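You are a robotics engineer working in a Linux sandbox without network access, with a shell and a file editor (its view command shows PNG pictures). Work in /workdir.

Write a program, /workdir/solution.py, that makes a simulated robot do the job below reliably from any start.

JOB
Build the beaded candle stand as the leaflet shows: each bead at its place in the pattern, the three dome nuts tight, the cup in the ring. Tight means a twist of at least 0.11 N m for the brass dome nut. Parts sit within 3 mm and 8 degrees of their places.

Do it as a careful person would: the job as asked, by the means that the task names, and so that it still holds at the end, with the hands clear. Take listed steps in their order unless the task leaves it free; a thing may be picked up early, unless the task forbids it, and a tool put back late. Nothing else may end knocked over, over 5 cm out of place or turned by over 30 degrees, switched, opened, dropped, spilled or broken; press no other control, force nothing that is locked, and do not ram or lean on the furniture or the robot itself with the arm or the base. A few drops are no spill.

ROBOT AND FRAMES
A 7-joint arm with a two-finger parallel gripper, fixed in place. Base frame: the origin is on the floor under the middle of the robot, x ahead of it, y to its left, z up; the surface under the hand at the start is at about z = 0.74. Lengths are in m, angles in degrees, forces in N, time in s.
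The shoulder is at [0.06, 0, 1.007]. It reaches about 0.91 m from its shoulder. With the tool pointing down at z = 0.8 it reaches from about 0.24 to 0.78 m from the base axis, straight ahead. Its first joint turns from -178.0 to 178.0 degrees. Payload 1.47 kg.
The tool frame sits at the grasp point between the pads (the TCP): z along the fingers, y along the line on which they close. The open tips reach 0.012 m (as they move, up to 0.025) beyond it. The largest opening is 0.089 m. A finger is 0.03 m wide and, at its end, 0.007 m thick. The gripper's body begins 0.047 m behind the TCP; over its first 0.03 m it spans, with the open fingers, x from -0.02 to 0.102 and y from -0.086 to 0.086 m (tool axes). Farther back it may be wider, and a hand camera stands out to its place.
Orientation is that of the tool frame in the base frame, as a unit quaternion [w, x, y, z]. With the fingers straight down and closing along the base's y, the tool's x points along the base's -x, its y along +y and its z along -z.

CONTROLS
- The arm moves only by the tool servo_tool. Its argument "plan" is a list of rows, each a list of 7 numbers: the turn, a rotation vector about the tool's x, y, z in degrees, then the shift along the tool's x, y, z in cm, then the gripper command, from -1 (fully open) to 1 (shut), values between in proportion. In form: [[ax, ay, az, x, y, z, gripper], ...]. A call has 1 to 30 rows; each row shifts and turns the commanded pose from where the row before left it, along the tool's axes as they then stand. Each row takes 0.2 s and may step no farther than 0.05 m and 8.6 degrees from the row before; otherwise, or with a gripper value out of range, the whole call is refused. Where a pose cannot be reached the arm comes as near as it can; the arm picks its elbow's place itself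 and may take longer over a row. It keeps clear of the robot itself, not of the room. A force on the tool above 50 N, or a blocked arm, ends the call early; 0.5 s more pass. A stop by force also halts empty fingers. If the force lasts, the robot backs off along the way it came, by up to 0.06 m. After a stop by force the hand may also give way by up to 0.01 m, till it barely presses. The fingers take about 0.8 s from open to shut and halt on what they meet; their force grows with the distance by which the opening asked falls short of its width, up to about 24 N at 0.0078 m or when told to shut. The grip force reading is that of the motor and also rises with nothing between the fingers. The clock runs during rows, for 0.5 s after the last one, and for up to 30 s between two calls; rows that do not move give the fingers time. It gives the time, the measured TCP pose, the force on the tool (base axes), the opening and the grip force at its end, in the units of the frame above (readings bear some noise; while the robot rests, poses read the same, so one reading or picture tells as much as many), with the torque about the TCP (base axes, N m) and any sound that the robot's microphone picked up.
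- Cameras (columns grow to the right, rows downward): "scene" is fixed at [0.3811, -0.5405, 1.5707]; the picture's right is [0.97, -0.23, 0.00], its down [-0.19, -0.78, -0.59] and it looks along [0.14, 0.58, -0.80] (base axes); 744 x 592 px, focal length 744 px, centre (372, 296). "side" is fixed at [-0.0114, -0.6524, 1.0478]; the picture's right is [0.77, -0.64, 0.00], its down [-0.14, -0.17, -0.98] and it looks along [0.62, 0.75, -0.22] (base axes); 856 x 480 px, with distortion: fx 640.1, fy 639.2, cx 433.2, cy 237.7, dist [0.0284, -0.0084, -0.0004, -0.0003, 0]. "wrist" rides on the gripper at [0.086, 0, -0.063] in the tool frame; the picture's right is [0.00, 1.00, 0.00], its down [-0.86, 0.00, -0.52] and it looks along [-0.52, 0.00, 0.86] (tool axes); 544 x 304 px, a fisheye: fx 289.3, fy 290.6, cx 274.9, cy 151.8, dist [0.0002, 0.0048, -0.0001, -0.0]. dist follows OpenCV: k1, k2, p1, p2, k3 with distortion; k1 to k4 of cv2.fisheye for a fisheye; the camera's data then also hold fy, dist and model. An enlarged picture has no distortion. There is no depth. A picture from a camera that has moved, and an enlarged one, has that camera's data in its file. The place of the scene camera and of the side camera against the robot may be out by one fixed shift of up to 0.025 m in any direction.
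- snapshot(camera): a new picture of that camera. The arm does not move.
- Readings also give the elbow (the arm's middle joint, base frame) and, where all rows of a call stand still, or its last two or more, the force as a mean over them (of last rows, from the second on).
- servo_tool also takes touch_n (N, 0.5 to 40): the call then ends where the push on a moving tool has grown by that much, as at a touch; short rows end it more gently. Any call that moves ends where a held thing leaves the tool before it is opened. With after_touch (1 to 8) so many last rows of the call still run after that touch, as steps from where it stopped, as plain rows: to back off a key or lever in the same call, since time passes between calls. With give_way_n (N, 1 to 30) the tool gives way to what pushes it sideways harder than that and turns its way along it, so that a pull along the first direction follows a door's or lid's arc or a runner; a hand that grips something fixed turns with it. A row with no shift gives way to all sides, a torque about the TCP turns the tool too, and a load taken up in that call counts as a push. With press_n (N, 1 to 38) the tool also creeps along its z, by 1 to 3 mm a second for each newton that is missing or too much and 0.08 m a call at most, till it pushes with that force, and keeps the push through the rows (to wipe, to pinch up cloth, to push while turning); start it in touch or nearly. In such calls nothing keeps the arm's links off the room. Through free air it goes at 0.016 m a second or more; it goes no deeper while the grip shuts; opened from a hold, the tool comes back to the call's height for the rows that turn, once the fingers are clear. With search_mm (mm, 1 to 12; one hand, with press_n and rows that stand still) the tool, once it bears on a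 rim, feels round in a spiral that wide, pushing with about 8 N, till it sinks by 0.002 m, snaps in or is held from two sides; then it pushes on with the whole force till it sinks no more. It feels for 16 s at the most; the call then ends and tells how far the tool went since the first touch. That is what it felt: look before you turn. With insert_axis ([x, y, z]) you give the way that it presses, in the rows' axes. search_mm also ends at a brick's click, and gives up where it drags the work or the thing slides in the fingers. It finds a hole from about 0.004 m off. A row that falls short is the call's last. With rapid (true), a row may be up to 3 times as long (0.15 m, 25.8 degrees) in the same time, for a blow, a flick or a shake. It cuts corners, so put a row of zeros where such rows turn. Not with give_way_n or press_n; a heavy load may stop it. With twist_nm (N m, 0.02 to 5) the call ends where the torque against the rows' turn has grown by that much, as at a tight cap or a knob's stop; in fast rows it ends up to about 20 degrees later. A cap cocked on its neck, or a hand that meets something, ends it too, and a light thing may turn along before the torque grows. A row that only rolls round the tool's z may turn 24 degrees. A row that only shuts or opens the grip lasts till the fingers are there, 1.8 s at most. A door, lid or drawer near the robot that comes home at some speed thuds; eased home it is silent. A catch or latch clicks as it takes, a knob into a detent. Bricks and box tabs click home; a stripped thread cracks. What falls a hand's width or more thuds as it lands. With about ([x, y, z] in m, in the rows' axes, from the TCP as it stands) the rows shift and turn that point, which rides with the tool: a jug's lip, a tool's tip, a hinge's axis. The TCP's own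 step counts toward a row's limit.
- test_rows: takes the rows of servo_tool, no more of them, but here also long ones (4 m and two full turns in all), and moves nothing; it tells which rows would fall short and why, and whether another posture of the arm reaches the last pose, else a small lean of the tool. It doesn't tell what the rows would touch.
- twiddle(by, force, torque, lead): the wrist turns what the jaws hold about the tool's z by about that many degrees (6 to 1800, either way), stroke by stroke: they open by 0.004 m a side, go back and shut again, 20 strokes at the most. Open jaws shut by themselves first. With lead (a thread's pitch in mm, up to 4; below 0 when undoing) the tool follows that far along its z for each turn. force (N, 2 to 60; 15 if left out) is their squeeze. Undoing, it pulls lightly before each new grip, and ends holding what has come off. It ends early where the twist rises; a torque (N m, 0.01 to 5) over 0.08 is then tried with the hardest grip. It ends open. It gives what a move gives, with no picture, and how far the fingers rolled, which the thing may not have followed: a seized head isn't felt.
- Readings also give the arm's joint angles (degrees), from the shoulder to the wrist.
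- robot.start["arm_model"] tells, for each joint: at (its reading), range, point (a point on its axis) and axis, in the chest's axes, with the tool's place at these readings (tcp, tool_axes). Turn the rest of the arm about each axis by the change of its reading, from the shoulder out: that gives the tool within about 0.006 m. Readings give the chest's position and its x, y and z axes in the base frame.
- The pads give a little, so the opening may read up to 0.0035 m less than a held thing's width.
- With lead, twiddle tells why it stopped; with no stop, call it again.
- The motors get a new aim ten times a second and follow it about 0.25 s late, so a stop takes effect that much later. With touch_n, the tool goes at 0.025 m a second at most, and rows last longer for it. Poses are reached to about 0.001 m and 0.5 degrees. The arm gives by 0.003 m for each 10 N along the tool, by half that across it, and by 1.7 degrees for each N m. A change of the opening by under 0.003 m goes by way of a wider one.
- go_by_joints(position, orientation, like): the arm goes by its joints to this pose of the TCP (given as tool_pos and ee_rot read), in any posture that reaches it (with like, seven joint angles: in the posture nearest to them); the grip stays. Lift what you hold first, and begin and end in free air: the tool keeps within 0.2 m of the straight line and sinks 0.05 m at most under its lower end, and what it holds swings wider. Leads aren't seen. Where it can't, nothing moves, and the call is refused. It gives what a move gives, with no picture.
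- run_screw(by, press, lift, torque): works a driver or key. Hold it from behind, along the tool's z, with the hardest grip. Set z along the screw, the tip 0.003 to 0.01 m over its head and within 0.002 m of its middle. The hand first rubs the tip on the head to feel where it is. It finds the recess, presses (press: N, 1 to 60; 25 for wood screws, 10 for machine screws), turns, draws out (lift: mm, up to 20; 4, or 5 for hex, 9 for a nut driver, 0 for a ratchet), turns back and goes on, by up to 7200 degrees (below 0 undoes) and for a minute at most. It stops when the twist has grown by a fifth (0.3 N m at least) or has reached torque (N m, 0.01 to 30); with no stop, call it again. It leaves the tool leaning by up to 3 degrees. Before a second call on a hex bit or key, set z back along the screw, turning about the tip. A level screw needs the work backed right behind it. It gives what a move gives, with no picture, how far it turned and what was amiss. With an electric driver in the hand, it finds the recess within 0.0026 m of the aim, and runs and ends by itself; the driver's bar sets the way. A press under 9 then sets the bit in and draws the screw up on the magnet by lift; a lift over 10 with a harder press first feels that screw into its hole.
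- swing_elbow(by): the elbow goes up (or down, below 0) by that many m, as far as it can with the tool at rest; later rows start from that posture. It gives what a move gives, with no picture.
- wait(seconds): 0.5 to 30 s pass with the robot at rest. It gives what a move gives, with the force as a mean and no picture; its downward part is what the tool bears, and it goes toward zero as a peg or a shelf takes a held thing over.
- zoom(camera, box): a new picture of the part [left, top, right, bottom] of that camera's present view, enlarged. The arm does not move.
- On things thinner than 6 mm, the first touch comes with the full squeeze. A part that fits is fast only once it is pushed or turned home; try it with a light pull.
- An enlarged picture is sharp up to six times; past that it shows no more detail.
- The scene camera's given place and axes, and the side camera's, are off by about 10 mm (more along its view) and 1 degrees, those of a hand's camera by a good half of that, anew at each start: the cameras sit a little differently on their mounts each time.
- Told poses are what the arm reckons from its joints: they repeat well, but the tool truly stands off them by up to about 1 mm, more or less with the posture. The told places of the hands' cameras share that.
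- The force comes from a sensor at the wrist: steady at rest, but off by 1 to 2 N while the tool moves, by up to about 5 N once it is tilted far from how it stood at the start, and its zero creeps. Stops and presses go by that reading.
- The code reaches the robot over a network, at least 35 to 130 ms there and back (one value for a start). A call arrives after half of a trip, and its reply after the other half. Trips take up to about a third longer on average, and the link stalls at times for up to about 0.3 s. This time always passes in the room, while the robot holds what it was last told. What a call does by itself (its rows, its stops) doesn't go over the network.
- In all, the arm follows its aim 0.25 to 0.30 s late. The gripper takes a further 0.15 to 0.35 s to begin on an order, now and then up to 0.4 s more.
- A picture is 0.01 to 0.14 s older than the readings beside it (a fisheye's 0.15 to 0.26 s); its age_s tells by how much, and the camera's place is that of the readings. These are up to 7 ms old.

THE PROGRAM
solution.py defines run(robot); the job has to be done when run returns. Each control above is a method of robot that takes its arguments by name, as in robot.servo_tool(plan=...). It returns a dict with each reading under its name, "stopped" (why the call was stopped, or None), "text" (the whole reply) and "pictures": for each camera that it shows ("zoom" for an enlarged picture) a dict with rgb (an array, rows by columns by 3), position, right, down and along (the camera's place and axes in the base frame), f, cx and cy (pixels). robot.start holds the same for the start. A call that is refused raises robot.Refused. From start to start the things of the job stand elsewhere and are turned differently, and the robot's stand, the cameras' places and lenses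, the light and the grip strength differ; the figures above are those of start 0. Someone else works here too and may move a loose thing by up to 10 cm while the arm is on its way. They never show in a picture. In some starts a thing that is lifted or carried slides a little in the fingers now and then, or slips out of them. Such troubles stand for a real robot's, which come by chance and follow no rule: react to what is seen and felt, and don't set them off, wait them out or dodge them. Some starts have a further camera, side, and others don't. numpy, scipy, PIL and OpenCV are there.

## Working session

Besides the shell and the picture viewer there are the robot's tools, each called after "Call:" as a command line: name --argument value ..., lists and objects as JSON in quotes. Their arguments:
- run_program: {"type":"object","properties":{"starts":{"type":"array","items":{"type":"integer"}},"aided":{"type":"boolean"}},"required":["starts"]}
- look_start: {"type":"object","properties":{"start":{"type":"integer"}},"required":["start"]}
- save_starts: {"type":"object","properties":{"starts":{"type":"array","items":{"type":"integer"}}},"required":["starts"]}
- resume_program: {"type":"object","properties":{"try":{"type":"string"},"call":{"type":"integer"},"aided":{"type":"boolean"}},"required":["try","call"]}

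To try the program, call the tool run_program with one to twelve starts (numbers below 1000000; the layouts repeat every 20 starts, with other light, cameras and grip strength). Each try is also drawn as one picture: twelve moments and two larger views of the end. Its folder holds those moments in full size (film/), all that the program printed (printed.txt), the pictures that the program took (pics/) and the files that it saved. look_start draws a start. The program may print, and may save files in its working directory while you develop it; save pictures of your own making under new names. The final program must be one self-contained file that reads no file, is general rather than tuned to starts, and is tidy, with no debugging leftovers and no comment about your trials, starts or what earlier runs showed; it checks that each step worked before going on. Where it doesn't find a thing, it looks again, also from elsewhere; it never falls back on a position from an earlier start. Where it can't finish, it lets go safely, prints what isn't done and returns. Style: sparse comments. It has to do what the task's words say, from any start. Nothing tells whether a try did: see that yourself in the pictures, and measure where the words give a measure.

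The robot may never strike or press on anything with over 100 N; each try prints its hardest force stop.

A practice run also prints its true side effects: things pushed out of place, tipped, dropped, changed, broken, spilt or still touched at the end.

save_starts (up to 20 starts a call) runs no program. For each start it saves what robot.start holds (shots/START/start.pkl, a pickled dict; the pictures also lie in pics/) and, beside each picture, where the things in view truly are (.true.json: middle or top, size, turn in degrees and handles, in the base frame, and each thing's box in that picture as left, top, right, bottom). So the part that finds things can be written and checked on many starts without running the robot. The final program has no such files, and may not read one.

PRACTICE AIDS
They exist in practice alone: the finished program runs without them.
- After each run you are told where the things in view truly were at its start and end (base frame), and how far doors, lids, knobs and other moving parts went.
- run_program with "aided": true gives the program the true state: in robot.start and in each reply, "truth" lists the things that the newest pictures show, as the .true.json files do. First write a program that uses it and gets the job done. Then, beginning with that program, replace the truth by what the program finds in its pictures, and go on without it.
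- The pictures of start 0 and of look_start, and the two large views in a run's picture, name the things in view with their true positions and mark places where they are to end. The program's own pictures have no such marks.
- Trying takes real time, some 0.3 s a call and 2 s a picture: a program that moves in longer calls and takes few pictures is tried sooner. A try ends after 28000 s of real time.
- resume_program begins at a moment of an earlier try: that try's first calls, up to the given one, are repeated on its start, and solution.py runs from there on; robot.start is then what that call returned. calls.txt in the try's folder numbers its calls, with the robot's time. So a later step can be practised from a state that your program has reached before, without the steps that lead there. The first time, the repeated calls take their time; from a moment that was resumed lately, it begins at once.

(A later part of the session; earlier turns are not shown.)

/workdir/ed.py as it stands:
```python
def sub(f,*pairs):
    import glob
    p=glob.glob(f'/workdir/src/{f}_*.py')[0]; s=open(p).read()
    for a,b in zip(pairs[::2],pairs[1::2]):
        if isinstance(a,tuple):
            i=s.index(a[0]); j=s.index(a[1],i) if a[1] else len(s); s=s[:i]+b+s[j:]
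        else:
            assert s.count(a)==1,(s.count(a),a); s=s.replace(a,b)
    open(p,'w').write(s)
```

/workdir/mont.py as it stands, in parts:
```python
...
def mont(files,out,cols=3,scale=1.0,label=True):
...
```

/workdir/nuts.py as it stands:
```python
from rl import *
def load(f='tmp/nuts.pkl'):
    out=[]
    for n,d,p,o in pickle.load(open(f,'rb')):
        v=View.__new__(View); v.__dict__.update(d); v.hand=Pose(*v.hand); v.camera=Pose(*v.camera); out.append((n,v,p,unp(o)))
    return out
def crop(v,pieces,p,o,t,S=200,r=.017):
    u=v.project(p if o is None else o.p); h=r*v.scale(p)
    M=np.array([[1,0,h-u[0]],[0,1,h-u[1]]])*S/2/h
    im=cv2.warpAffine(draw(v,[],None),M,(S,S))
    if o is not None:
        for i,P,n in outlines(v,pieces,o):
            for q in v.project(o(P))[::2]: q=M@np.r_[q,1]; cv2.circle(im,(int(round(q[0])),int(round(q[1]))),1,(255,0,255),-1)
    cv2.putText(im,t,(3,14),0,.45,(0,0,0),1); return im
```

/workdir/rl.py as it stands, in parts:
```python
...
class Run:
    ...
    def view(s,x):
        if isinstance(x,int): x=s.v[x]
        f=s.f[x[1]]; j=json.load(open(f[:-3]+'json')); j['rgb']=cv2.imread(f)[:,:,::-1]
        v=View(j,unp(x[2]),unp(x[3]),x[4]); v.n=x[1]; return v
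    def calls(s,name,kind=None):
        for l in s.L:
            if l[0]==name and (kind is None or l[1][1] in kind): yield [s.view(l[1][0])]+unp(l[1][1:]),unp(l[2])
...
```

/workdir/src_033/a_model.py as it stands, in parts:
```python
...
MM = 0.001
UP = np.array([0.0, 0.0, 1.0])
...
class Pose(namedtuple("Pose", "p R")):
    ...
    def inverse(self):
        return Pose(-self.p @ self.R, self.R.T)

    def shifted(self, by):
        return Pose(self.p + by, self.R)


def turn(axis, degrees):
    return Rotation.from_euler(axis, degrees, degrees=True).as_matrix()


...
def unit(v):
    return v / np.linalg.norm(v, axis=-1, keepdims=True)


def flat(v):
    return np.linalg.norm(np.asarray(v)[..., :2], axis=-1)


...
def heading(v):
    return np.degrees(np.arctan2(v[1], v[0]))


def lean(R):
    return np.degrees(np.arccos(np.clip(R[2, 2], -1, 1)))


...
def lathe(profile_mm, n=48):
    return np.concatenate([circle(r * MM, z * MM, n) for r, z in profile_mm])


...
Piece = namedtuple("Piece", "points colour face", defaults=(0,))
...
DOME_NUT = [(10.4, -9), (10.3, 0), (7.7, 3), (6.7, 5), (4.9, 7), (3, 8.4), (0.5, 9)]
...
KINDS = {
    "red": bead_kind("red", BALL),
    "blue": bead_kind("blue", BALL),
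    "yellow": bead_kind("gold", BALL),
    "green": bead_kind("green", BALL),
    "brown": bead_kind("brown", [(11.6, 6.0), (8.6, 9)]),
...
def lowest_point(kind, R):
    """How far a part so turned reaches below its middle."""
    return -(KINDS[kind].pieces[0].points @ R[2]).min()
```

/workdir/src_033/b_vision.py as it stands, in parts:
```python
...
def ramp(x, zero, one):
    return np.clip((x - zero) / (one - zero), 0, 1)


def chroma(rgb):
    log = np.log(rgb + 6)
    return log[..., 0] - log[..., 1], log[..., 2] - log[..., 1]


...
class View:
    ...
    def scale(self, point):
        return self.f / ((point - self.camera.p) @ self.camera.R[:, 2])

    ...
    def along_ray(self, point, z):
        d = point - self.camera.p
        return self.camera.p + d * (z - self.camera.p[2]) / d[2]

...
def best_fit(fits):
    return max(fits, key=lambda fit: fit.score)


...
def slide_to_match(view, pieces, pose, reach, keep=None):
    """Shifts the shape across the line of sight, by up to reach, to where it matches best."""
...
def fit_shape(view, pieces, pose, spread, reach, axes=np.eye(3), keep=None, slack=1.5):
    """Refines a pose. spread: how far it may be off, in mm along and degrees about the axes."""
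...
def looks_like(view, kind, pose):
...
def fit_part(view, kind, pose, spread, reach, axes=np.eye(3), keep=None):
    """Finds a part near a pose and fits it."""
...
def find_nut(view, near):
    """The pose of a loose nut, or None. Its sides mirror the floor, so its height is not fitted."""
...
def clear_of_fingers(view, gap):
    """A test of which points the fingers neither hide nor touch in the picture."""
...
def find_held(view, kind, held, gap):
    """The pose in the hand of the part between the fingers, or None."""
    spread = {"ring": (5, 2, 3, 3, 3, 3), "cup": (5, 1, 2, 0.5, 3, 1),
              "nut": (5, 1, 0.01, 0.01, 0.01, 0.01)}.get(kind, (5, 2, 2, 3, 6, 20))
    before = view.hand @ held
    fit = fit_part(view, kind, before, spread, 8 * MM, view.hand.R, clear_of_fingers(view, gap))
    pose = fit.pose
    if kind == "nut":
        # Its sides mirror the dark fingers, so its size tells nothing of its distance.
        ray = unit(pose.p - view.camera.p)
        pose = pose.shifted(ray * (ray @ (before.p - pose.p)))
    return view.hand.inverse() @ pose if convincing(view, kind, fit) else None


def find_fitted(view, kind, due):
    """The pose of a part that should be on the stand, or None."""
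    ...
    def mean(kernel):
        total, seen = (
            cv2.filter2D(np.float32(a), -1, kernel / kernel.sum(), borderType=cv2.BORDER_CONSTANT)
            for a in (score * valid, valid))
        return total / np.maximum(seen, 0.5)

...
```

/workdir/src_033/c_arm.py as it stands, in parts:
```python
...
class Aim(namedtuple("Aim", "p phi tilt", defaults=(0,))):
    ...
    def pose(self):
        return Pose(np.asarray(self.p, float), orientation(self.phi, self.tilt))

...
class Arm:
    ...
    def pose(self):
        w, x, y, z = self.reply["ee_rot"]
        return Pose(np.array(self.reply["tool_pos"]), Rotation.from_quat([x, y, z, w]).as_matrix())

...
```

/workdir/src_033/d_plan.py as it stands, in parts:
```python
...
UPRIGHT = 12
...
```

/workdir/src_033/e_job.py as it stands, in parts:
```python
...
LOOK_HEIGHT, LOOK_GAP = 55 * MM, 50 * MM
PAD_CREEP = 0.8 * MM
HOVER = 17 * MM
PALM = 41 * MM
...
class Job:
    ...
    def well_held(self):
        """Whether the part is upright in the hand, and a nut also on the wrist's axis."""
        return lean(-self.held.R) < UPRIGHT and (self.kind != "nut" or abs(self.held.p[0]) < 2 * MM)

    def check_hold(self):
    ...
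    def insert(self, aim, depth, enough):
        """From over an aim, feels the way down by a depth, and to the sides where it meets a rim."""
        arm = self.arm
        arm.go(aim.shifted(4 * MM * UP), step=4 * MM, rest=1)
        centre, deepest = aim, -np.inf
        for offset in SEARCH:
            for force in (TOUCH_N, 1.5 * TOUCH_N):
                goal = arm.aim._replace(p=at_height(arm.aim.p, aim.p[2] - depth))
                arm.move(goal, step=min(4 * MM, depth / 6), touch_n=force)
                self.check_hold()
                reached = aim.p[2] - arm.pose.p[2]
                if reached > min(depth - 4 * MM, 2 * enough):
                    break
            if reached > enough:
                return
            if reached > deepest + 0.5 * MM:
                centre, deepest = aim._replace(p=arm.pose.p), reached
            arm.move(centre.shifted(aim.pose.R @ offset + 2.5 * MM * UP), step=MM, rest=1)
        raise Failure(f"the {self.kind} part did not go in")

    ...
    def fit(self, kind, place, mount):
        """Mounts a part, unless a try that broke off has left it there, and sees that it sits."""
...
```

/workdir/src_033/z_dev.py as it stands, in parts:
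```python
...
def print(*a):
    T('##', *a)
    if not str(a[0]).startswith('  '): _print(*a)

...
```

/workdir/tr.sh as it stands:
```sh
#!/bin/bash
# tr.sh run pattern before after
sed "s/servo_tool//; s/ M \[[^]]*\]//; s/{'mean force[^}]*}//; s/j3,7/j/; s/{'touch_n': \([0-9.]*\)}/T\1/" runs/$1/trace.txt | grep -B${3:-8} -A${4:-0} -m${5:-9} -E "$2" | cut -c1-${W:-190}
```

View /workdir/tmp/m.png

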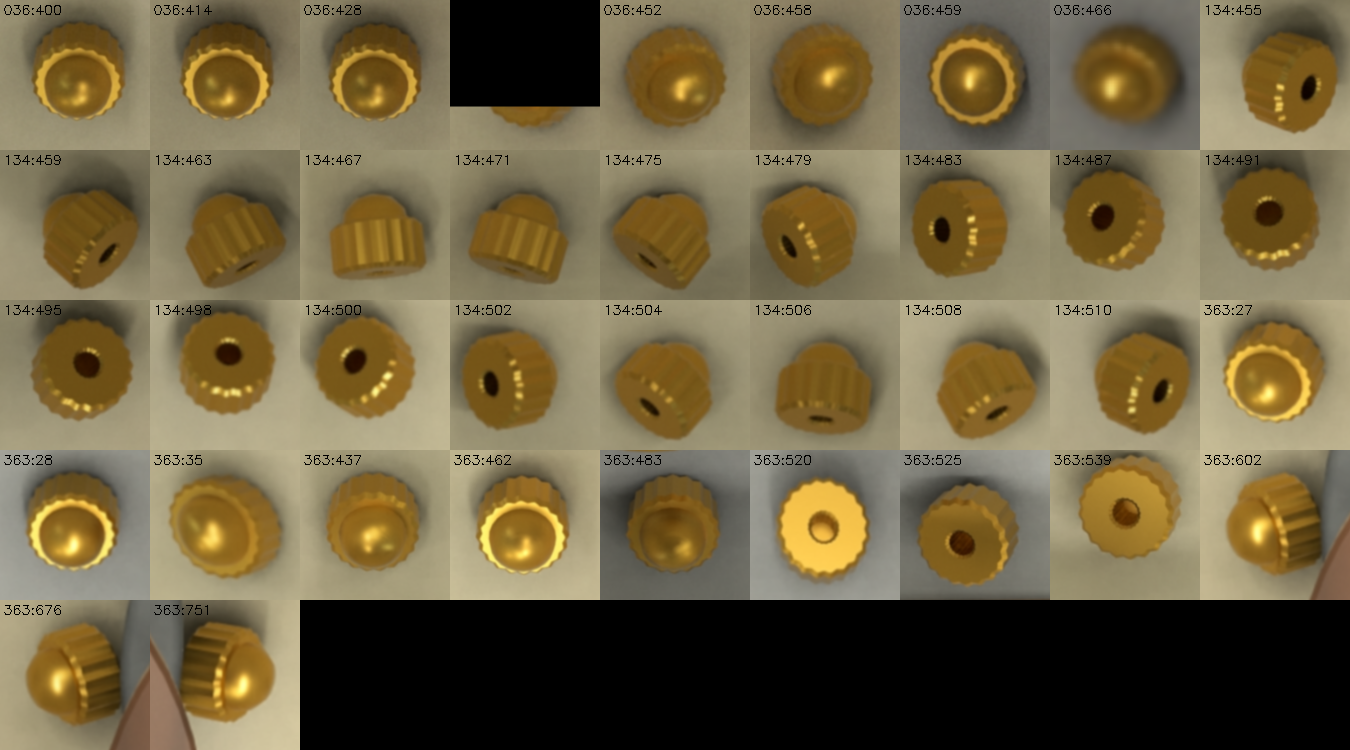

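```bash
cd /workdir && cat > t62.py <<'E'
from nuts import *
D=load()
sel=[x for x in D if x[0][:3] in('022','033') and np.linalg.norm(x[1].camera.p-x[2])<.22]
print(len(sel))
sel=sel[::4][:20]
ims=[crop(v,KINDS['nut'].pieces,p,o,n[2:3]+n[9:],260,.014) for n,v,p,o in sel]
mont.mont(ims[:15],'tmp/m.png',5)
E
python3 t62.py
```

```text
85
```

View /workdir/tmp/m.png

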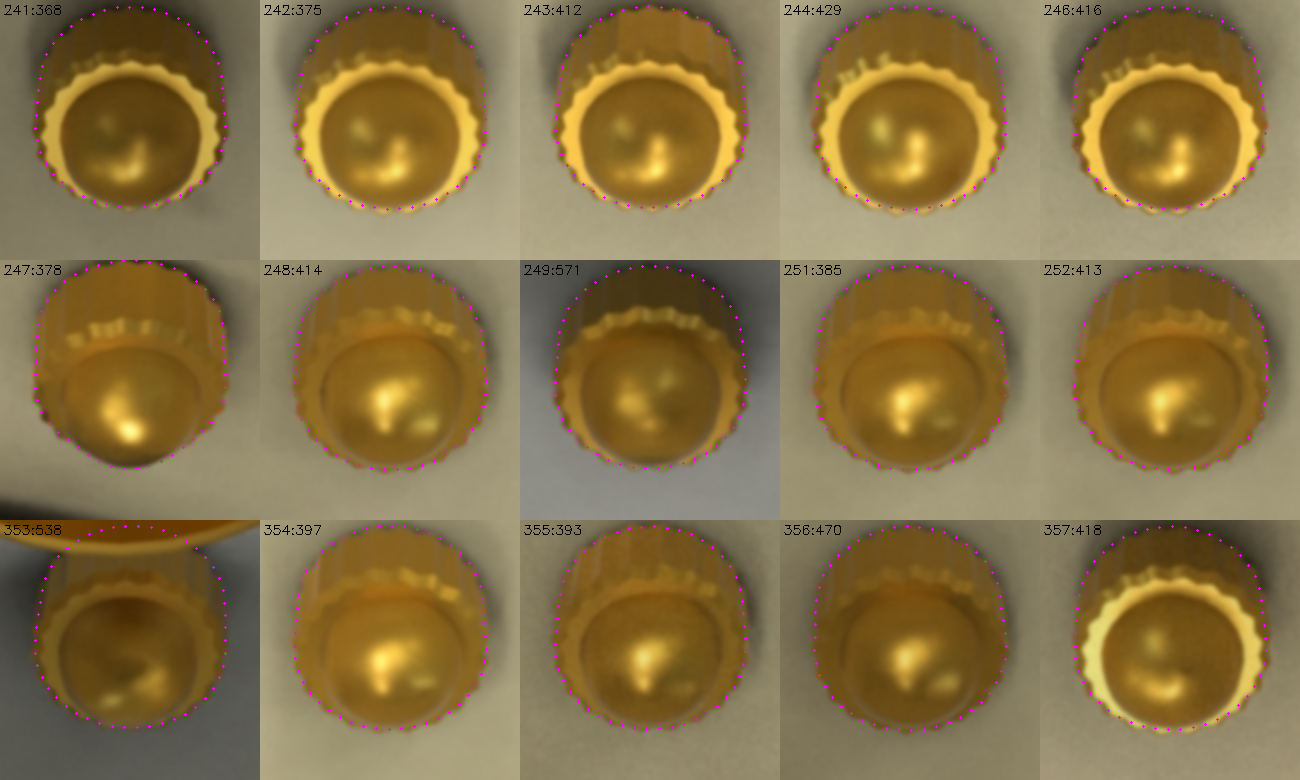

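```bash
cd /workdir && cat > t63.py <<'E'
from nuts import *
import off,sys
D=load()
_c=off.contrast
def contrast(i,o,c):
    if c=='brass': return ramp(chroma(o)[1]-chroma(i)[1],0.04,0.35)
    return _c(i,o,c)
off.contrast=contrast
NP=[Piece(lathe([(9.6,-9),(10.3,-8.2),(10.3,0.2),(9.6,1)]),'brass'),Piece(lathe([(8*np.cos(a),1+8*np.sin(a)) for a in np.linspace(-1.5,1.5,15)]),'brass'),Piece(lathe([(2.7,-9)]),'hole',-1)]
def fn(view,near):
    def resting(p,R): return Pose(view.along_ray(p, near[2]-.009+lowest_point('nut',R)),R)
    def settle(p,R,reaches,play):
        for reach in reaches: p=slide_to_match(view,NP,resting(p,R),reach*MM).p
        return fit_shape(view,NP,resting(p,R),(5,5,.3,play,play,play),1.6*MM,slack=max(1.5,.3*MM*view.scale(p)))
    up=settle(near,np.eye(3),(12,4),.3)
    fl=[settle(up.pose.p,turn('z',a)@turn('y',t),(4,),6) for t in (60,90,132,170) for a in range(0,360,30 if t<160 else 90)]
    return up,best_fit(f for f in fl if lean(f.pose.R)>45)
def work(x):
    n,v,p,o=x
    u,f=fn(v,p)
    return n,np.linalg.norm(v.camera.p-p),u.score,u.support,f.score,f.support,lean(f.pose.R),heading(f.pose.R[:,2]),u.pose.p-o.p,(u.pose.p,u.pose.R),(f.pose.p,f.pose.R)
if __name__=='__main__':
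    t=time.time()
    R=[work(x) for x in D if x[0][:3]!='018' or x[0][9:11] in('33','34','40')]
    print(time.time()-t,len(R))
    pickle.dump(R,open('tmp/r63.pkl','wb'))
    for r in sorted(R,key=lambda r:r[2]-r[4])[:44]: print(r[0],'%.2f'%r[1],'d %.2f'%(r[4]-r[2]),r[3].round(2),r[5].round(2),round(r[6]),round(r[7]))
    a=np.array([[r[3][0],r[4]-r[2],flat(r[8])*1e3] for r in R if r[1]<.22]); print(np.percentile(a,[5,25,50,75,95],axis=0).round(2))
E
python3 t63.py
```

```text
135.36181259155273 424
021_start34:510 0.43 d 0.73 [0.62 0.09 0.  ] [0.84 0.43 0.87] 134 -79
021_start34:500 0.43 d 0.68 [0.65 0.11 0.  ] [0.87 0.38 0.93] 131 -78
021_start34:506 0.43 d 0.68 [0.46 0.22 0.  ] [0.74 0.49 0.79] 133 -80
021_start34:502 0.43 d 0.67 [0.69 0.09 0.  ] [0.83 0.44 0.91] 134 -83
021_start34:508 0.43 d 0.64 [0.54 0.23 0.  ] [0.81 0.46 0.8 ] 132 -80
021_start34:455 0.16 d 0.64 [0.55 0.15 0.  ] [0.76 0.44 0.79] 135 -79
021_start34:483 0.16 d 0.64 [0.52 0.15 0.  ] [0.81 0.32 0.87] 135 -81
021_start34:475 0.16 d 0.61 [0.32 0.38 0.  ] [0.64 0.56 0.69] 132 -81
021_start34:459 0.16 d 0.59 [0.42 0.26 0.  ] [0.77 0.38 0.73] 133 -80
021_start34:479 0.16 d 0.58 [0.48 0.19 0.  ] [0.76 0.34 0.82] 133 -82
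021_start34:487 0.16 d 0.55 [0.45 0.19 0.  ] [0.82 0.19 0.9 ] 133 -79
021_start34:504 0.43 d 0.55 [0.57 0.22 0.  ] [0.84 0.36 0.81] 132 -81
021_start34:463 0.16 d 0.50 [0.33 0.34 0.  ] [0.56 0.52 0.61] 134 -82
033_start63:525 0.17 d 0.41 [0.35 0.33 0.  ] [0.73 0.27 0.66] 160 -98
021_start34:471 0.16 d 0.40 [0.17 0.51 0.  ] [0.54 0.55 0.  ] 135 -80
018_start33:40 0.43 d 0.40 [0.46 0.64 0.  ] [0.74 0.78 0.33] 120 -98
018_start34:468 0.17 d 0.40 [0.52 0.24 0.  ] [0.86 0.2  0.68] 132 -82
018_start33:115 0.43 d 0.39 [0.4  0.71 0.  ] [0.74 0.79 0.33] 120 -98
018_start40:53 0.45 d 0.39 [0.81 0.27 0.  ] [0.8  0.7  0.32] 119 -145
033_start58:32 0.45 d 0.38 [0.84 0.13 0.  ] [0.79 0.6  0.29] 119 -153
021_start34:498 0.43 d 0.37 [0.74 0.13 0.  ] [0.72 0.44 0.61] 123 -83
018_start40:307 0.45 d 0.37 [0.65 0.41 0.  ] [0.77 0.7  0.31] 118 -144
025_start41:638 0.43 d 0.37 [0.48 0.62 0.  ] [0.78 0.71 0.31] 121 -146
033_start58:436 0.45 d 0.36 [0.83 0.12 0.  ] [0.77 0.59 0.28] 119 -153
033_start58:104 0.45 d 0.35 [0.84 0.12 0.  ] [0.79 0.58 0.27] 119 -153
026_start41:655 0.42 d 0.35 [0.8  0.13 0.  ] [0.8  0.47 0.  ] 54 -60
023_start41:673 0.42 d 0.35 [0.79 0.11 0.  ] [0.78 0.46 0.  ] 54 -60
022_start45:58 0.43 d 0.34 [0.77 0.38 0.  ] [0.82 0.7  0.31] 122 -140
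024_start41:373 0.42 d 0.34 [0.79 0.11 0.  ] [0.78 0.47 0.  ] 53 -60
021_start34:491 0.16 d 0.34 [0.49 0.27 0.  ] [0.82 0.16 0.74] 134 -83
022_start49:460 0.42 d 0.34 [0.39 0.66 0.  ] [0.75 0.68 0.32] 126 -100
033_start56:28 0.44 d 0.34 [0.86 0.06 0.  ] [0.81 0.44 0.  ] 54 -31
033_start61:34 0.42 d 0.33 [0.44 0.62 0.  ] [0.72 0.7  0.32] 125 -105
018_start33:461 0.43 d 0.33 [0.39 0.74 0.  ] [0.71 0.79 0.33] 120 -98
023_start41:856 0.42 d 0.33 [0.8  0.11 0.  ] [0.78 0.47 0.  ] 53 -61
021_start34:467 0.16 d 0.33 [0.18 0.5  0.  ] [0.47 0.54 0.  ] 134 -79
025_start41:464 0.43 d 0.33 [0.75 0.38 0.  ] [0.79 0.7  0.31] 121 -146
033_start59:35 0.43 d 0.33 [0.83 0.15 0.  ] [0.78 0.57 0.32] 122 -155
023_start41:771 0.42 d 0.33 [0.81 0.1  0.  ] [0.78 0.46 0.  ] 53 -60
018_start34:484 0.17 d 0.33 [0.5  0.22 0.  ] [0.71 0.4  0.22] 167 -98
020_start36:459 0.42 d 0.33 [0.46 0.51 0.  ] [0.73 0.57 0.42] 130 15
033_start59:125 0.43 d 0.32 [0.83 0.16 0.  ] [0.79 0.55 0.3 ] 122 -154
023_start41:722 0.42 d 0.32 [0.75 0.18 0.  ] [0.77 0.48 0.  ] 53 -61
025_start41:374 0.42 d 0.32 [0.78 0.14 0.  ] [0.76 0.47 0.  ] 54 -60
[[ 0.42 -0.11  0.09]
 [ 0.7  -0.03  0.27]
 [ 0.76  0.07  0.41]
 [ 0.78  0.18  0.73]
 [ 0.81  0.5   3.58]]
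```

```bash
cd /workdir && python3 - <<'E'
s=open('t63.py').read()
i=s.index("NP=["); j=s.index("def fn")
s=s[:i]+'''NP=[Piece(lathe([(9.6,-9),(10.3,-8.2),(10.3,0.2),(9.6,1)]+[(8*np.cos(a),1+8*np.sin(a)) for a in np.linspace(0.3,1.5,7)]),'brass'),Piece(lathe([(2.7,-9)]),'hole',-1)]
'''+s[j:]
s=s.replace("R=[work(x) for x in D if x[0][:3]!='018' or x[0][9:11] in('33','34','40')]","R=[work(x) for x in D if np.linalg.norm(x[1].camera.p-x[2])<.25 or x[0][:11] in('033_start63','021_start34')]")
open('t63.py','w').write(s)
E
python3 t63.py
```

```text
44.20757699012756 168
021_start34:506 0.43 d 0.58 [0.45 0.  ] [0.87 0.83] 133 -81
021_start34:487 0.16 d 0.54 [0.54 0.  ] [0.89 0.94] 132 -82
021_start34:491 0.16 d 0.52 [0.49 0.  ] [0.87 0.79] 134 -83
021_start34:495 0.16 d 0.50 [0.52 0.  ] [0.88 0.81] 134 -78
021_start34:483 0.16 d 0.49 [0.55 0.  ] [0.84 0.94] 133 -82
021_start34:508 0.43 d 0.47 [0.55 0.  ] [0.87 0.8 ] 133 -80
021_start34:500 0.43 d 0.47 [0.65 0.  ] [0.92 0.96] 132 -80
033_start63:525 0.17 d 0.45 [0.55 0.  ] [0.84 0.85] 163 -123
018_start34:468 0.17 d 0.45 [0.55 0.  ] [0.87 0.76] 135 -81
021_start34:471 0.16 d 0.44 [0.37 0.  ] [0.81 0.  ] 133 -81
021_start34:455 0.16 d 0.44 [0.58 0.  ] [0.84 0.89] 133 -78
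021_start34:510 0.43 d 0.43 [0.64 0.  ] [0.89 0.9 ] 133 -79
021_start34:504 0.43 d 0.40 [0.59 0.  ] [0.85 0.82] 133 -81
021_start34:459 0.16 d 0.39 [0.54 0.  ] [0.82 0.73] 132 -80
021_start34:498 0.43 d 0.39 [0.73 0.  ] [0.92 0.94] 134 -80
021_start34:502 0.43 d 0.38 [0.71 0.  ] [0.89 0.94] 133 -83
021_start34:463 0.16 d 0.36 [0.45 0.  ] [0.81 0.  ] 133 -79
021_start34:475 0.16 d 0.36 [0.53 0.  ] [0.78 0.69] 132 -81
021_start34:467 0.16 d 0.35 [0.35 0.  ] [0.7 0. ] 134 -79
021_start34:479 0.16 d 0.35 [0.57 0.  ] [0.78 0.79] 134 -85
033_start63:539 0.17 d 0.35 [0.55 0.  ] [0.85 0.53] 161 -135
018_start30:420 0.18 d 0.30 [0.37 0.  ] [0.77 0.14] 132 75
018_start34:484 0.17 d 0.26 [0.54 0.  ] [0.8 0. ] 90 -102
033_start63:751 0.45 d 0.23 [0.61 0.  ] [0.84 0.  ] 56 1
033_start63:676 0.45 d 0.17 [0.65 0.  ] [0.82 0.  ] 58 5
024_start41:473 0.21 d 0.14 [0.63 0.  ] [0.77 0.  ] 81 -56
033_start63:520 0.42 d 0.14 [0.66 0.  ] [0.76 0.51] 171 -122
018_start39:464 0.17 d 0.14 [0.66 0.  ] [0.79 0.  ] 73 -4
033_start63:602 0.45 d 0.13 [0.65 0.  ] [0.79 0.  ] 56 7
033_start59:491 0.16 d 0.13 [0.64 0.  ] [0.77 0.  ] 54 9
018_start35:427 0.16 d 0.12 [0.7 0. ] [0.82 0.  ] 53 -101
018_start36:442 0.17 d 0.10 [0.74 0.  ] [0.84 0.  ] 59 -103
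033_start54:397 0.17 d 0.09 [0.69 0.  ] [0.78 0.  ] 50 -99
033_start54:418 0.17 d 0.09 [0.7 0. ] [0.79 0.  ] 53 -96
033_start56:449 0.17 d 0.08 [0.71 0.  ] [0.79 0.  ] 72 -86
033_start60:538 0.18 d 0.08 [0.72 0.  ] [0.81 0.  ] 57 179
018_start35:487 0.16 d 0.08 [0.68 0.  ] [0.76 0.  ] 74 -3
033_start56:410 0.17 d 0.08 [0.73 0.  ] [0.8 0. ] 73 -86
033_start60:517 0.18 d 0.08 [0.7 0. ] [0.78 0.  ] 53 39
033_start55:420 0.16 d 0.07 [0.69 0.  ] [0.77 0.  ] 72 -1
022_start44:385 0.17 d 0.07 [0.74 0.  ] [0.81 0.  ] 52 -102
022_start52:413 0.16 d 0.07 [0.72 0.  ] [0.79 0.  ] 74 -96
033_start63:35 0.47 d 0.06 [0.81 0.  ] [0.88 0.  ] 55 15
022_start49:550 0.17 d 0.06 [0.76 0.  ] [0.82 0.  ] 75 -89
[[ 0.54 -0.09  0.07]
 [ 0.73 -0.06  0.32]
 [ 0.78 -0.01  0.53]
 [ 0.79  0.05  0.91]
 [ 0.82  0.41  3.84]]
```

```bash
cd /workdir && cat > t64.py <<'E'
from t63 import *
R={r[0]:r for r in pickle.load(open('tmp/r63.pkl','rb'))}
ims=[]
for n,v,p,o in D:
    if n in('018_start30:420','018_start34:484','024_start41:473','018_start39:464','033_start59:491','033_start63:525'):
        ims.append(crop(v,NP,p,Pose(*R[n][10]),n,220,.016))
H=[]
for d in sorted(glob.glob('runs/018*')+glob.glob('runs/02[0-9]*')+glob.glob('runs/03[3-9]*')):
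    try: r=Run(d[5:])
    except Exception: continue
    for a,o in r.calls('find_held',('nut',)):
        v=a[0]; H.append((f'{d[5:]}:{v.n}',dict(f=v.f,centre=v.centre,size=v.size,hand=tuple(v.hand),camera=tuple(v.camera),rgb=v.rgb.astype(np.float16)),tuple(a[2]),o and ('Pose',o.p,o.R)))
pickle.dump(H,open('tmp/held.pkl','wb'))
H=load('tmp/held.pkl'); print(len(H))
for n,v,p,o in H[::10]:
    v.rgb=np.float32(v.rgb)
    if o: ims.append(crop(v,KINDS['nut'].pieces,(v.hand@o).p,v.hand@o,n,220,.016))
mont.mont(ims[:18],'tmp/m.png',6)
E
python3 t64.py
```

```text
112
```

View /workdir/tmp/m.png

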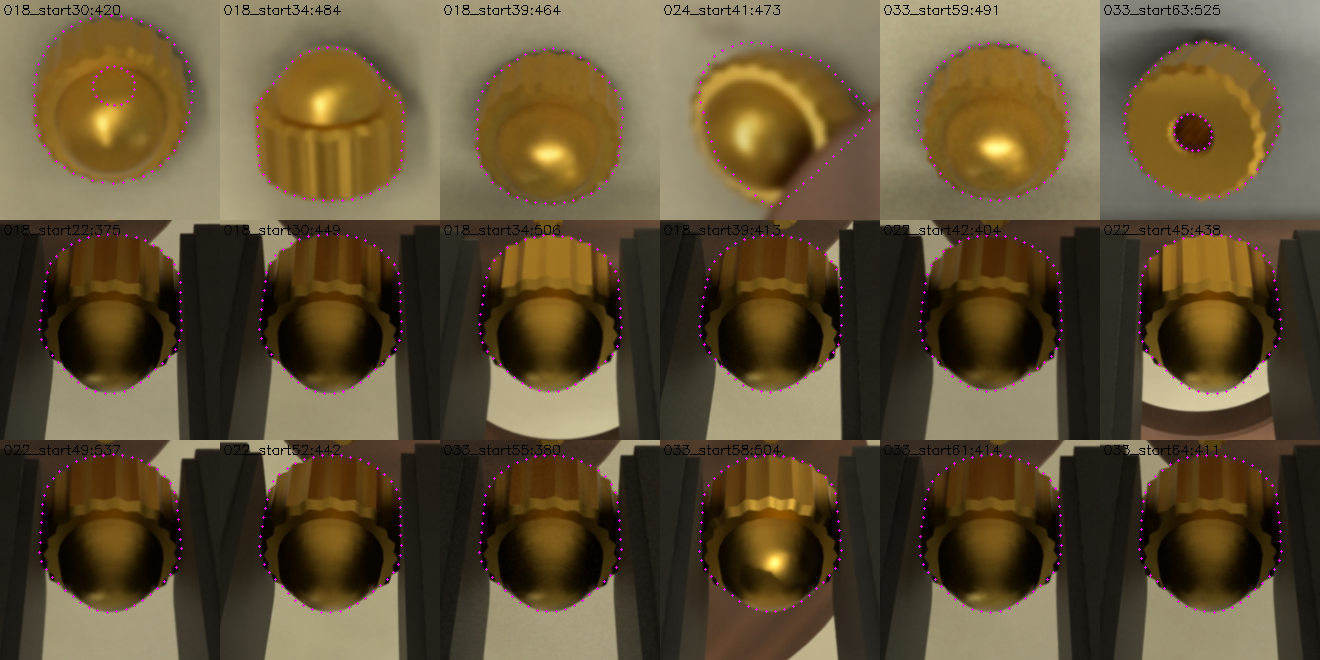

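```bash
cd /workdir && cat > t65.py <<'E'
from t63 import *
H=load('tmp/held.pkl')
R=[]
for n,v,p,o in H:
    v.rgb=np.float32(v.rgb); held=Pose(*p)
    if o is None: print('none',n); continue
    pose=v.hand@o
    cf=clear_of_fingers(v,.021)
    f0=fit_part(v,'nut',v.hand@held,(5,1,.01,.01,.01,.01),.008,v.hand.R,cf)
    res=[f0.support[0]]
    for P in (NP[:1],[NP[0]._replace(colour='edge')],KINDS['nut'].pieces):
        f=fit_shape(v,P,pose,(5,1,.01,.01,.01,.01),.001,v.hand.R,cf,slack=.3*MM*v.scale(pose.p))
        g=fit_shape(v,P,pose,(5,1,.01,.01,.01,.01),.001,v.hand.R,lambda q:pose.inverse()(q)[:,2]>.002,slack=.2*MM*v.scale(pose.p))
        res+=[f.support[0],g.support[0]]
    R.append((n,np.round(res,2)))
for r in sorted(R,key=lambda r:r[1][0])[:10]: print(r)
print(np.percentile([r[1] for r in R],[2,10,50,90],axis=0))
E
python3 t65.py
```

```text
('033_start63:547', array([0.48, 0.45, 0.51, 0.53, 0.54, 0.49, 0.47]))
('018_start37:574', array([0.62, 0.73, 0.75, 0.82, 0.85, 0.62, 0.83]))
('033_start60:458', array([0.63, 0.69, 0.69, 0.74, 0.75, 0.63, 0.72]))
('018_start22:375', array([0.66, 0.74, 0.85, 0.85, 0.85, 0.67, 0.69]))
('022_start51:393', array([0.67, 0.73, 0.86, 0.85, 0.87, 0.68, 0.77]))
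('033_start64:388', array([0.68, 0.71, 0.83, 0.87, 0.84, 0.66, 0.72]))
('022_start41:376', array([0.69, 0.76, 0.81, 0.86, 0.81, 0.68, 0.78]))
('033_start55:380', array([0.69, 0.73, 0.84, 0.86, 0.86, 0.71, 0.88]))
('018_start30:428', array([0.7 , 0.76, 0.86, 0.87, 0.84, 0.7 , 0.76]))
('018_start37:673', array([0.7 , 0.73, 0.83, 0.85, 0.88, 0.7 , 0.87]))
[[0.6366 0.71   0.72   0.7944 0.7166 0.6366 0.6744]
 [0.7    0.74   0.77   0.82   0.81   0.69   0.74  ]
 [0.76   0.785  0.84   0.85   0.85   0.76   0.82  ]
 [0.82   0.83   0.87   0.87   0.88   0.81   0.909 ]]
```

```bash
cd /workdir && python3 - <<'E'
from ed import sub
sub('a',
('DOME_NUT =','KINDS = {'),'''DOME_NUT = ([(9.6, -9), (10.3, -8.2), (10.3, 0.2), (9.6, 1)]
            + [(8 * np.cos(a), 1 + 8 * np.sin(a)) for a in np.linspace(0.3, 1.5, 7)])
FALLEN_NUT_LEANS, FALLEN_CUP_LEANS = (60, 90, 132, 165), (25, 68)
''',
'[Piece(lathe(DOME_NUT), "gold")','[Piece(lathe(DOME_NUT), "brass")')
sub('b',
'''    if colour in ("edge", "white"):
''','''    if colour == "brass":
        return ramp(chroma(outside)[1] - chroma(inside)[1], 0.04, 0.35)
    if colour in ("edge", "white"):
''',
('    def settle(p, R, reaches):','def find_cup'),'''    def settle(p, R, reaches, play):
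        for reach in reaches:
            p = slide_to_match(view, KINDS["nut"].pieces, resting(p, R), reach * MM).p
        return fit_part(view, "nut", resting(p, R), (5, 5, 0.3, play, play, play), 0)

    def credible(fit):
        bore_shows = fit.pose.R[:, 2] @ unit(fit.pose.p - view.camera.p) > 0.5
        return (lean(fit.pose.R) > 45 and fit.score > max(upright.score + 0.19, 0.25)
                and (fit.support[1] > 0.35 or not bore_shows))

    upright = settle(near, np.eye(3), (12, 4), 0.3)
    fallen = [settle(upright.pose.p, turn("z", angle) @ turn("y", tilt), (4,), 6)
              for tilt in FALLEN_NUT_LEANS for angle in range(0, 360, 30)]
    best = best_fit([upright, *filter(credible, fallen)])
    return best.pose if best.support[0] > 0.4 and looks_like(view, "nut", best.pose) else None


''')
E
cat > t66.py <<'E'
from nuts import *
D=load(); d=[]
for n,v,p,o in D:
    close=np.linalg.norm(v.camera.p-p)<.25
    if not close and n[:3] not in('033','021'): continue
    q=find_nut(v,p)
    if q is None: print('none',n,close); continue
    if lean(q.R)>20 or lean(o.R)>20 and n[:3]!='018': print(n[2:3]+n[9:],round(lean(o.R)),round(lean(q.R)),end=' | ')
    elif close and n[:3]!='018': d.append((q.p-o.p)@v.hand.R*1e3)
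print(np.mean(d,0),np.std(d,0))
H=load('tmp/held.pkl'); d=[]
for n,v,p,o in H:
    v.rgb=np.float32(v.rgb)
    q=find_held(v,'nut',Pose(*p),.021)
    if q is None: print('none',n); continue
    if n[:3]!='018': d.append(np.r_[q.p-o.p,o.p-p[0],q.p-p[0]]*1e3)
print(np.mean(d,0).round(2),np.std(d,0).round(2))
d=[]
for f in sorted(glob.glob('runs/033*')):
    r=Run(f[5:])
    for a,o in r.calls('find_fitted',('nut',)):
        q=find_fitted(*a)
        if (q is None)!=(o is None): print(f,a[0].n,q,o)
        elif q: d.append(np.r_[q.p-a[2].p,o.p-a[2].p]*1e3)
print(len(d),np.mean(d,0).round(2),np.std(d,0).round(2),np.abs(d).max(0).round(2))
E
python3 t66.py
```

```text
none 018_start30:420 True
834:468 134 135 | 834:484 155 89 | 036:428 170 0 | 134:455 134 134 | 134:459 135 133 | 134:463 130 133 | 134:467 130 133 | 134:471 130 115 | 134:475 133 132 | 134:479 134 132 | 134:483 131 132 | 134:487 129 132 | 134:491 135 134 | 134:495 136 133 | 134:498 0 134 | 134:500 129 132 | 134:502 134 133 | 134:504 136 134 | 134:506 131 135 | 134:508 135 132 | 134:510 135 133 | 363:525 0 162 | 363:539 0 161 | 363:751 0 56 | [ 0.43459527 -0.0098443  -0.19787054] [0.2668868  0.0642121  0.28274102]
none 033_start63:547
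[ 0.31 -0.01  0.31 -0.1  -0.21 -0.11  0.21 -0.22  0.21] [0.02 0.06 0.02 0.22 0.2  0.23 0.23 0.2  0.24]
38 [-0.14 -0.1   1.11 -0.09  0.    1.32] [1.05 1.01 0.64 1.14 1.02 0.73] [2.73 2.62 2.18 3.03 2.52 2.57]
```

```bash
cd /workdir && python3 - <<'E'
from ed import sub
sub('b',
'''        pose = pose.shifted(ray * (ray @ (before.p - pose.p)))
''','''        pose = pose.shifted(ray * (ray @ (before.p - pose.p)))
        if fit.support[0] < 0.58:
            return None
''')
sub('e',
'''        """Whether the part is upright in the hand, and a nut also on the wrist's axis."""
        return lean(-self.held.R) < UPRIGHT and (self.kind != "nut" or abs(self.held.p[0]) < 2 * MM)
''','''        """Whether the part is upright in the hand, and a nut also square on the wrist's axis."""
        square = abs(self.held.p[0]) < 2 * MM and abs(self.arm.gap - NUT_GAP) < 0.8 * MM
        return lean(-self.held.R) < UPRIGHT and (self.kind != "nut" or square)
''',
'PAD_CREEP = 0.8 * MM\n','PAD_CREEP, NUT_GAP = 0.8 * MM, 20.6 * MM\n',
'centre, deepest = aim, -np.inf','centre, deepest, rim = aim, -np.inf, 0',
'''            if reached > enough:
''','''            rim = min(rim, reached)
            if reached - rim > enough:
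''',
'offset + 2.5 * MM * UP','offset + 3.5 * MM * UP')
E
grep -h "find_part" runs/022*/trace.txt runs/033*/trace.txt runs/032*/trace.txt | grep ", white," | grep -v None | python3 -c "
import sys,re,numpy as np
R=[]
for l in sys.stdin:
    a=re.findall(r'\[([^\]]*)\]',l); near,p,s=[np.array(x.split(),float) for x in a]
    R.append((near[0],near[1],p[2],float(re.search(r'lean ([\d.]+)',l).group(1)),*s))
R=np.array(R); np.set_printoptions(suppress=True,linewidth=150)
bad=np.maximum(R[:,5],R[:,7])<.5
print(len(R),bad.sum()); B=R[bad]; print(B[np.argsort(-B[:,4])][:28].round(3)); print(np.percentile(R[~bad][:,4:7],[0,2,10,50],axis=0))
"; W=150 ./tr.sh 033_start57 "find_held.*cup" 0 24 1
```

```text
263 54
[[ 0.559  0.335  0.753 89.9    0.96   0.     0.     0.     0.   ]
 [ 0.802  0.122  0.775 56.6    0.64   0.     0.     0.     0.   ]
 [ 0.796  0.16   0.749 88.4    0.6    0.     0.     0.     0.   ]
 [ 0.802  0.122  0.764 67.4    0.59   0.     0.     0.     0.   ]
 [ 0.802  0.123  0.759 59.7    0.57   0.     0.     0.     0.   ]
 [ 0.799  0.246  0.725 62.6    0.56   0.     0.     0.     0.   ]
 [ 0.801 -0.038  0.717 57.2    0.54   0.     0.     0.     0.   ]
 [ 0.802 -0.079  0.724 55.4    0.54   0.     0.     0.     0.   ]
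 [ 0.808  0.294  0.753 45.8    0.54   0.     0.     0.     0.   ]
 [ 0.808  0.294  0.734 49.4    0.54   0.     0.     0.     0.   ]
 [ 0.801 -0.036  0.722 60.9    0.54   0.     0.     0.     0.   ]
 [ 0.8    0.159  0.771 61.7    0.53   0.     0.     0.     0.   ]
 [ 0.806  0.224  0.747 47.5    0.53   0.     0.     0.     0.   ]
 [ 0.8    0.191  0.725 51.6    0.53   0.     0.     0.     0.   ]
 [ 0.806  0.224  0.745 47.5    0.53   0.     0.     0.     0.   ]
 [ 0.806  0.224  0.754 46.6    0.53   0.     0.     0.     0.   ]
 [ 0.804 -0.077  0.711 57.3    0.52   0.     0.     0.     0.   ]
 [ 0.799  0.159  0.775 60.7    0.52   0.     0.     0.     0.   ]
 [ 0.801 -0.043  0.72  60.3    0.52   0.     0.     0.     0.   ]
 [ 0.804  0.322  0.742 52.9    0.52   0.     0.     0.     0.   ]
 [ 0.802 -0.129  0.72  56.1    0.51   0.     0.     0.     0.   ]
 [ 0.801 -0.036  0.708 58.9    0.51   0.     0.     0.     0.   ]
 [ 0.802 -0.034  0.723 56.9    0.51   0.     0.     0.     0.   ]
 [ 0.804 -0.079  0.733 56.7    0.51   0.     0.     0.     0.   ]
 [ 0.803 -0.13   0.725 56.9    0.51   0.     0.     0.     0.   ]
 [ 0.802 -0.034  0.722 60.9    0.51   0.     0.     0.     0.   ]
 [ 0.799  0.159  0.774 61.     0.51   0.     0.     0.     0.   ]
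 [ 0.799  0.159  0.768 62.2    0.51   0.     0.     0.     0.   ]]
[[0.51   0.5    0.56  ]
 [0.9416 0.9    0.6   ]
 [0.97   0.94   0.63  ]
 [1.     0.98   0.67  ]]
   find_held (pic469, cup, [0.0001 0.     0.0252] lean 179.9 to -177 yaw 36.3) -> [ 0.0002 -0.0002  0.0244] lean 179.6 to 1 yaw 36.2 [0.73 0.9  0.  ]
470  8  t 1149.7 [0.6065, -0.0217, 0.9024] phi -29.2 tilt -0.1 F [0.5, -0.1, -0.2] gap 0.052 25.8 j -0.1 27.0  
471  8 T4.0 t 1151.2 [0.6064, -0.0209, 0.897] phi -29.7 tilt -0.1 F [0.4, 0.2, 0.0] gap 0.052 25.3 j -0.1 27.6 stopped in row 5: the force on the tool
472  6 T6.0 t 1152.6 [0.6059, -0.02, 0.8962] phi -29.7 tilt -0.0 F [-0.1, 0.3, 0.0] gap 0.0516 24.7 j -0.1 27.7 stopped in row 4: the force on the too
473  4  t 1154.0 [0.6059, -0.0204, 0.8989] phi -29.2 tilt -0.0 F [0.8, -0.1, -0.4] gap 0.0516 24.5 j 0.0 27.1  
474  7 T4.0 t 1155.4 [0.6056, -0.02, 0.8957] phi -29.2 tilt -0.0 F [0.2, 0.4, 0.2] gap 0.0516 24.9 j -0.1 27.1 stopped in row 4: the force on the tool
475  5 T6.0 t 1156.8 [0.6051, -0.0196, 0.895] phi -29.2 tilt 0.1 F [-1.1, 0.9, -0.1] gap 0.0516 24.9 j -0.1 27.1 stopped in row 4: the force on the to
476  4  t 1158.1 [0.6064, -0.0213, 0.8972] phi -29.3 tilt 0.0 F [0.7, 0.0, -0.5] gap 0.0516 24.8 j 0.0 26.6  
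477  6 T4.0 t 1159.4 [0.6062, -0.0207, 0.8963] phi -29.3 tilt 0.1 F [-0.2, 0.1, 0.2] gap 0.0516 24.8 j 0.0 26.6 stopped in row 3: the force on the too
478  6 T6.0 t 1160.7 [0.606, -0.0204, 0.896] phi -29.3 tilt 0.1 F [0.1, 0.3, 0.1] gap 0.0516 24.8 j -0.1 27.1 stopped in row 4: the force on the tool 
479  4  t 1162.1 [0.6049, -0.021, 0.8974] phi -29.3 tilt 0.1 F [0.6, -0.1, -0.6] gap 0.0516 24.6 j -0.1 27.0  
480  6 T4.0 t 1163.4 [0.6046, -0.0197, 0.8948] phi -29.2 tilt 0.2 F [0.5, 1.9, 0.2] gap 0.0516 24.9 j -0.1 27.0 stopped in row 4: the force on the too
481  5 T6.0 t 1164.8 [0.6048, -0.0195, 0.8946] phi -29.3 tilt 0.1 F [0.3, 0.9, 0.7] gap 0.0516 24.3 j -0.1 27.2 stopped in row 4: the force on the too
482  5  t 1166.4 [0.6061, -0.0203, 0.8967] phi -29.7 tilt 0.1 F [0.8, 0.0, -0.6] gap 0.0516 24.2 j -0.2 27.4  
483  6 T4.0 t 1167.7 [0.6059, -0.02, 0.8953] phi -29.7 tilt 0.1 F [0.0, 0.3, 0.1] gap 0.0516 23.9 j -0.2 27.5 stopped in row 4: the force on the tool 
484  5 T6.0 t 1168.9 [0.6055, -0.0198, 0.8949] phi -29.7 tilt 0.1 F [0.1, 0.3, 0.0] gap 0.0516 24.1 j -0.2 27.5 stopped in row 3: the force on the too
485  4  t 1170.3 [0.6058, -0.0213, 0.8977] phi -29.1 tilt -0.4 F [0.8, -0.1, -0.7] gap 0.0516 23.9 j -0.2 26.9  
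486  6 T4.0 t 1171.7 [0.6056, -0.0205, 0.896] phi -29.1 tilt -0.6 F [0.5, 0.9, -0.1] gap 0.0516 23.8 j -0.2 27.1 stopped in row 4: the force on the to
487  5 T6.0 t 1173.0 [0.6052, -0.0204, 0.8956] phi -29.1 tilt 0.1 F [0.6, 2.1, 1.0] gap 0.0516 23.5 j -0.1 26.7 stopped in row 4: the force on the too
488  4  t 1174.4 [0.6049, -0.0197, 0.8972] phi -29.4 tilt -0.3 F [0.7, 0.0, -0.6] gap 0.0516 23.5 j -0.2 27.4  
489  6 T4.0 t 1175.8 [0.6049, -0.0196, 0.8946] phi -29.4 tilt -0.2 F [-0.2, 0.3, 0.1] gap 0.0516 24.0 j -0.2 27.4 stopped in row 4: the force on the t
490  5 T6.0 t 1177.1 [0.6047, -0.0195, 0.8944] phi -29.4 tilt -0.2 F [-0.1, 0.2, 0.5] gap 0.0516 24.5 j -0.2 27.4 stopped in row 4: the force on the t
491  5  t 1178.7 [0.6037, -0.0188, 0.8968] phi -29.4 tilt -0.3 F [0.9, 0.1, -0.5] gap 0.0516 24.3 j -0.2 27.5  
492  6 T4.0 t 1180.7 [0.604, -0.0192, 0.8891] phi -29.4 tilt -0.2 F [0.8, -0.1, 0.3] gap 0.0512 23.6 j -0.3 27.5 stopped in row 6: the force on the to
493  1  t 1182.0 [0.6031, -0.0187, 0.889] phi -29.4 tilt -0.2 F [0.9, -0.1, 0.2] gap 0.0616 0.0 j -0.2 27.5  
```

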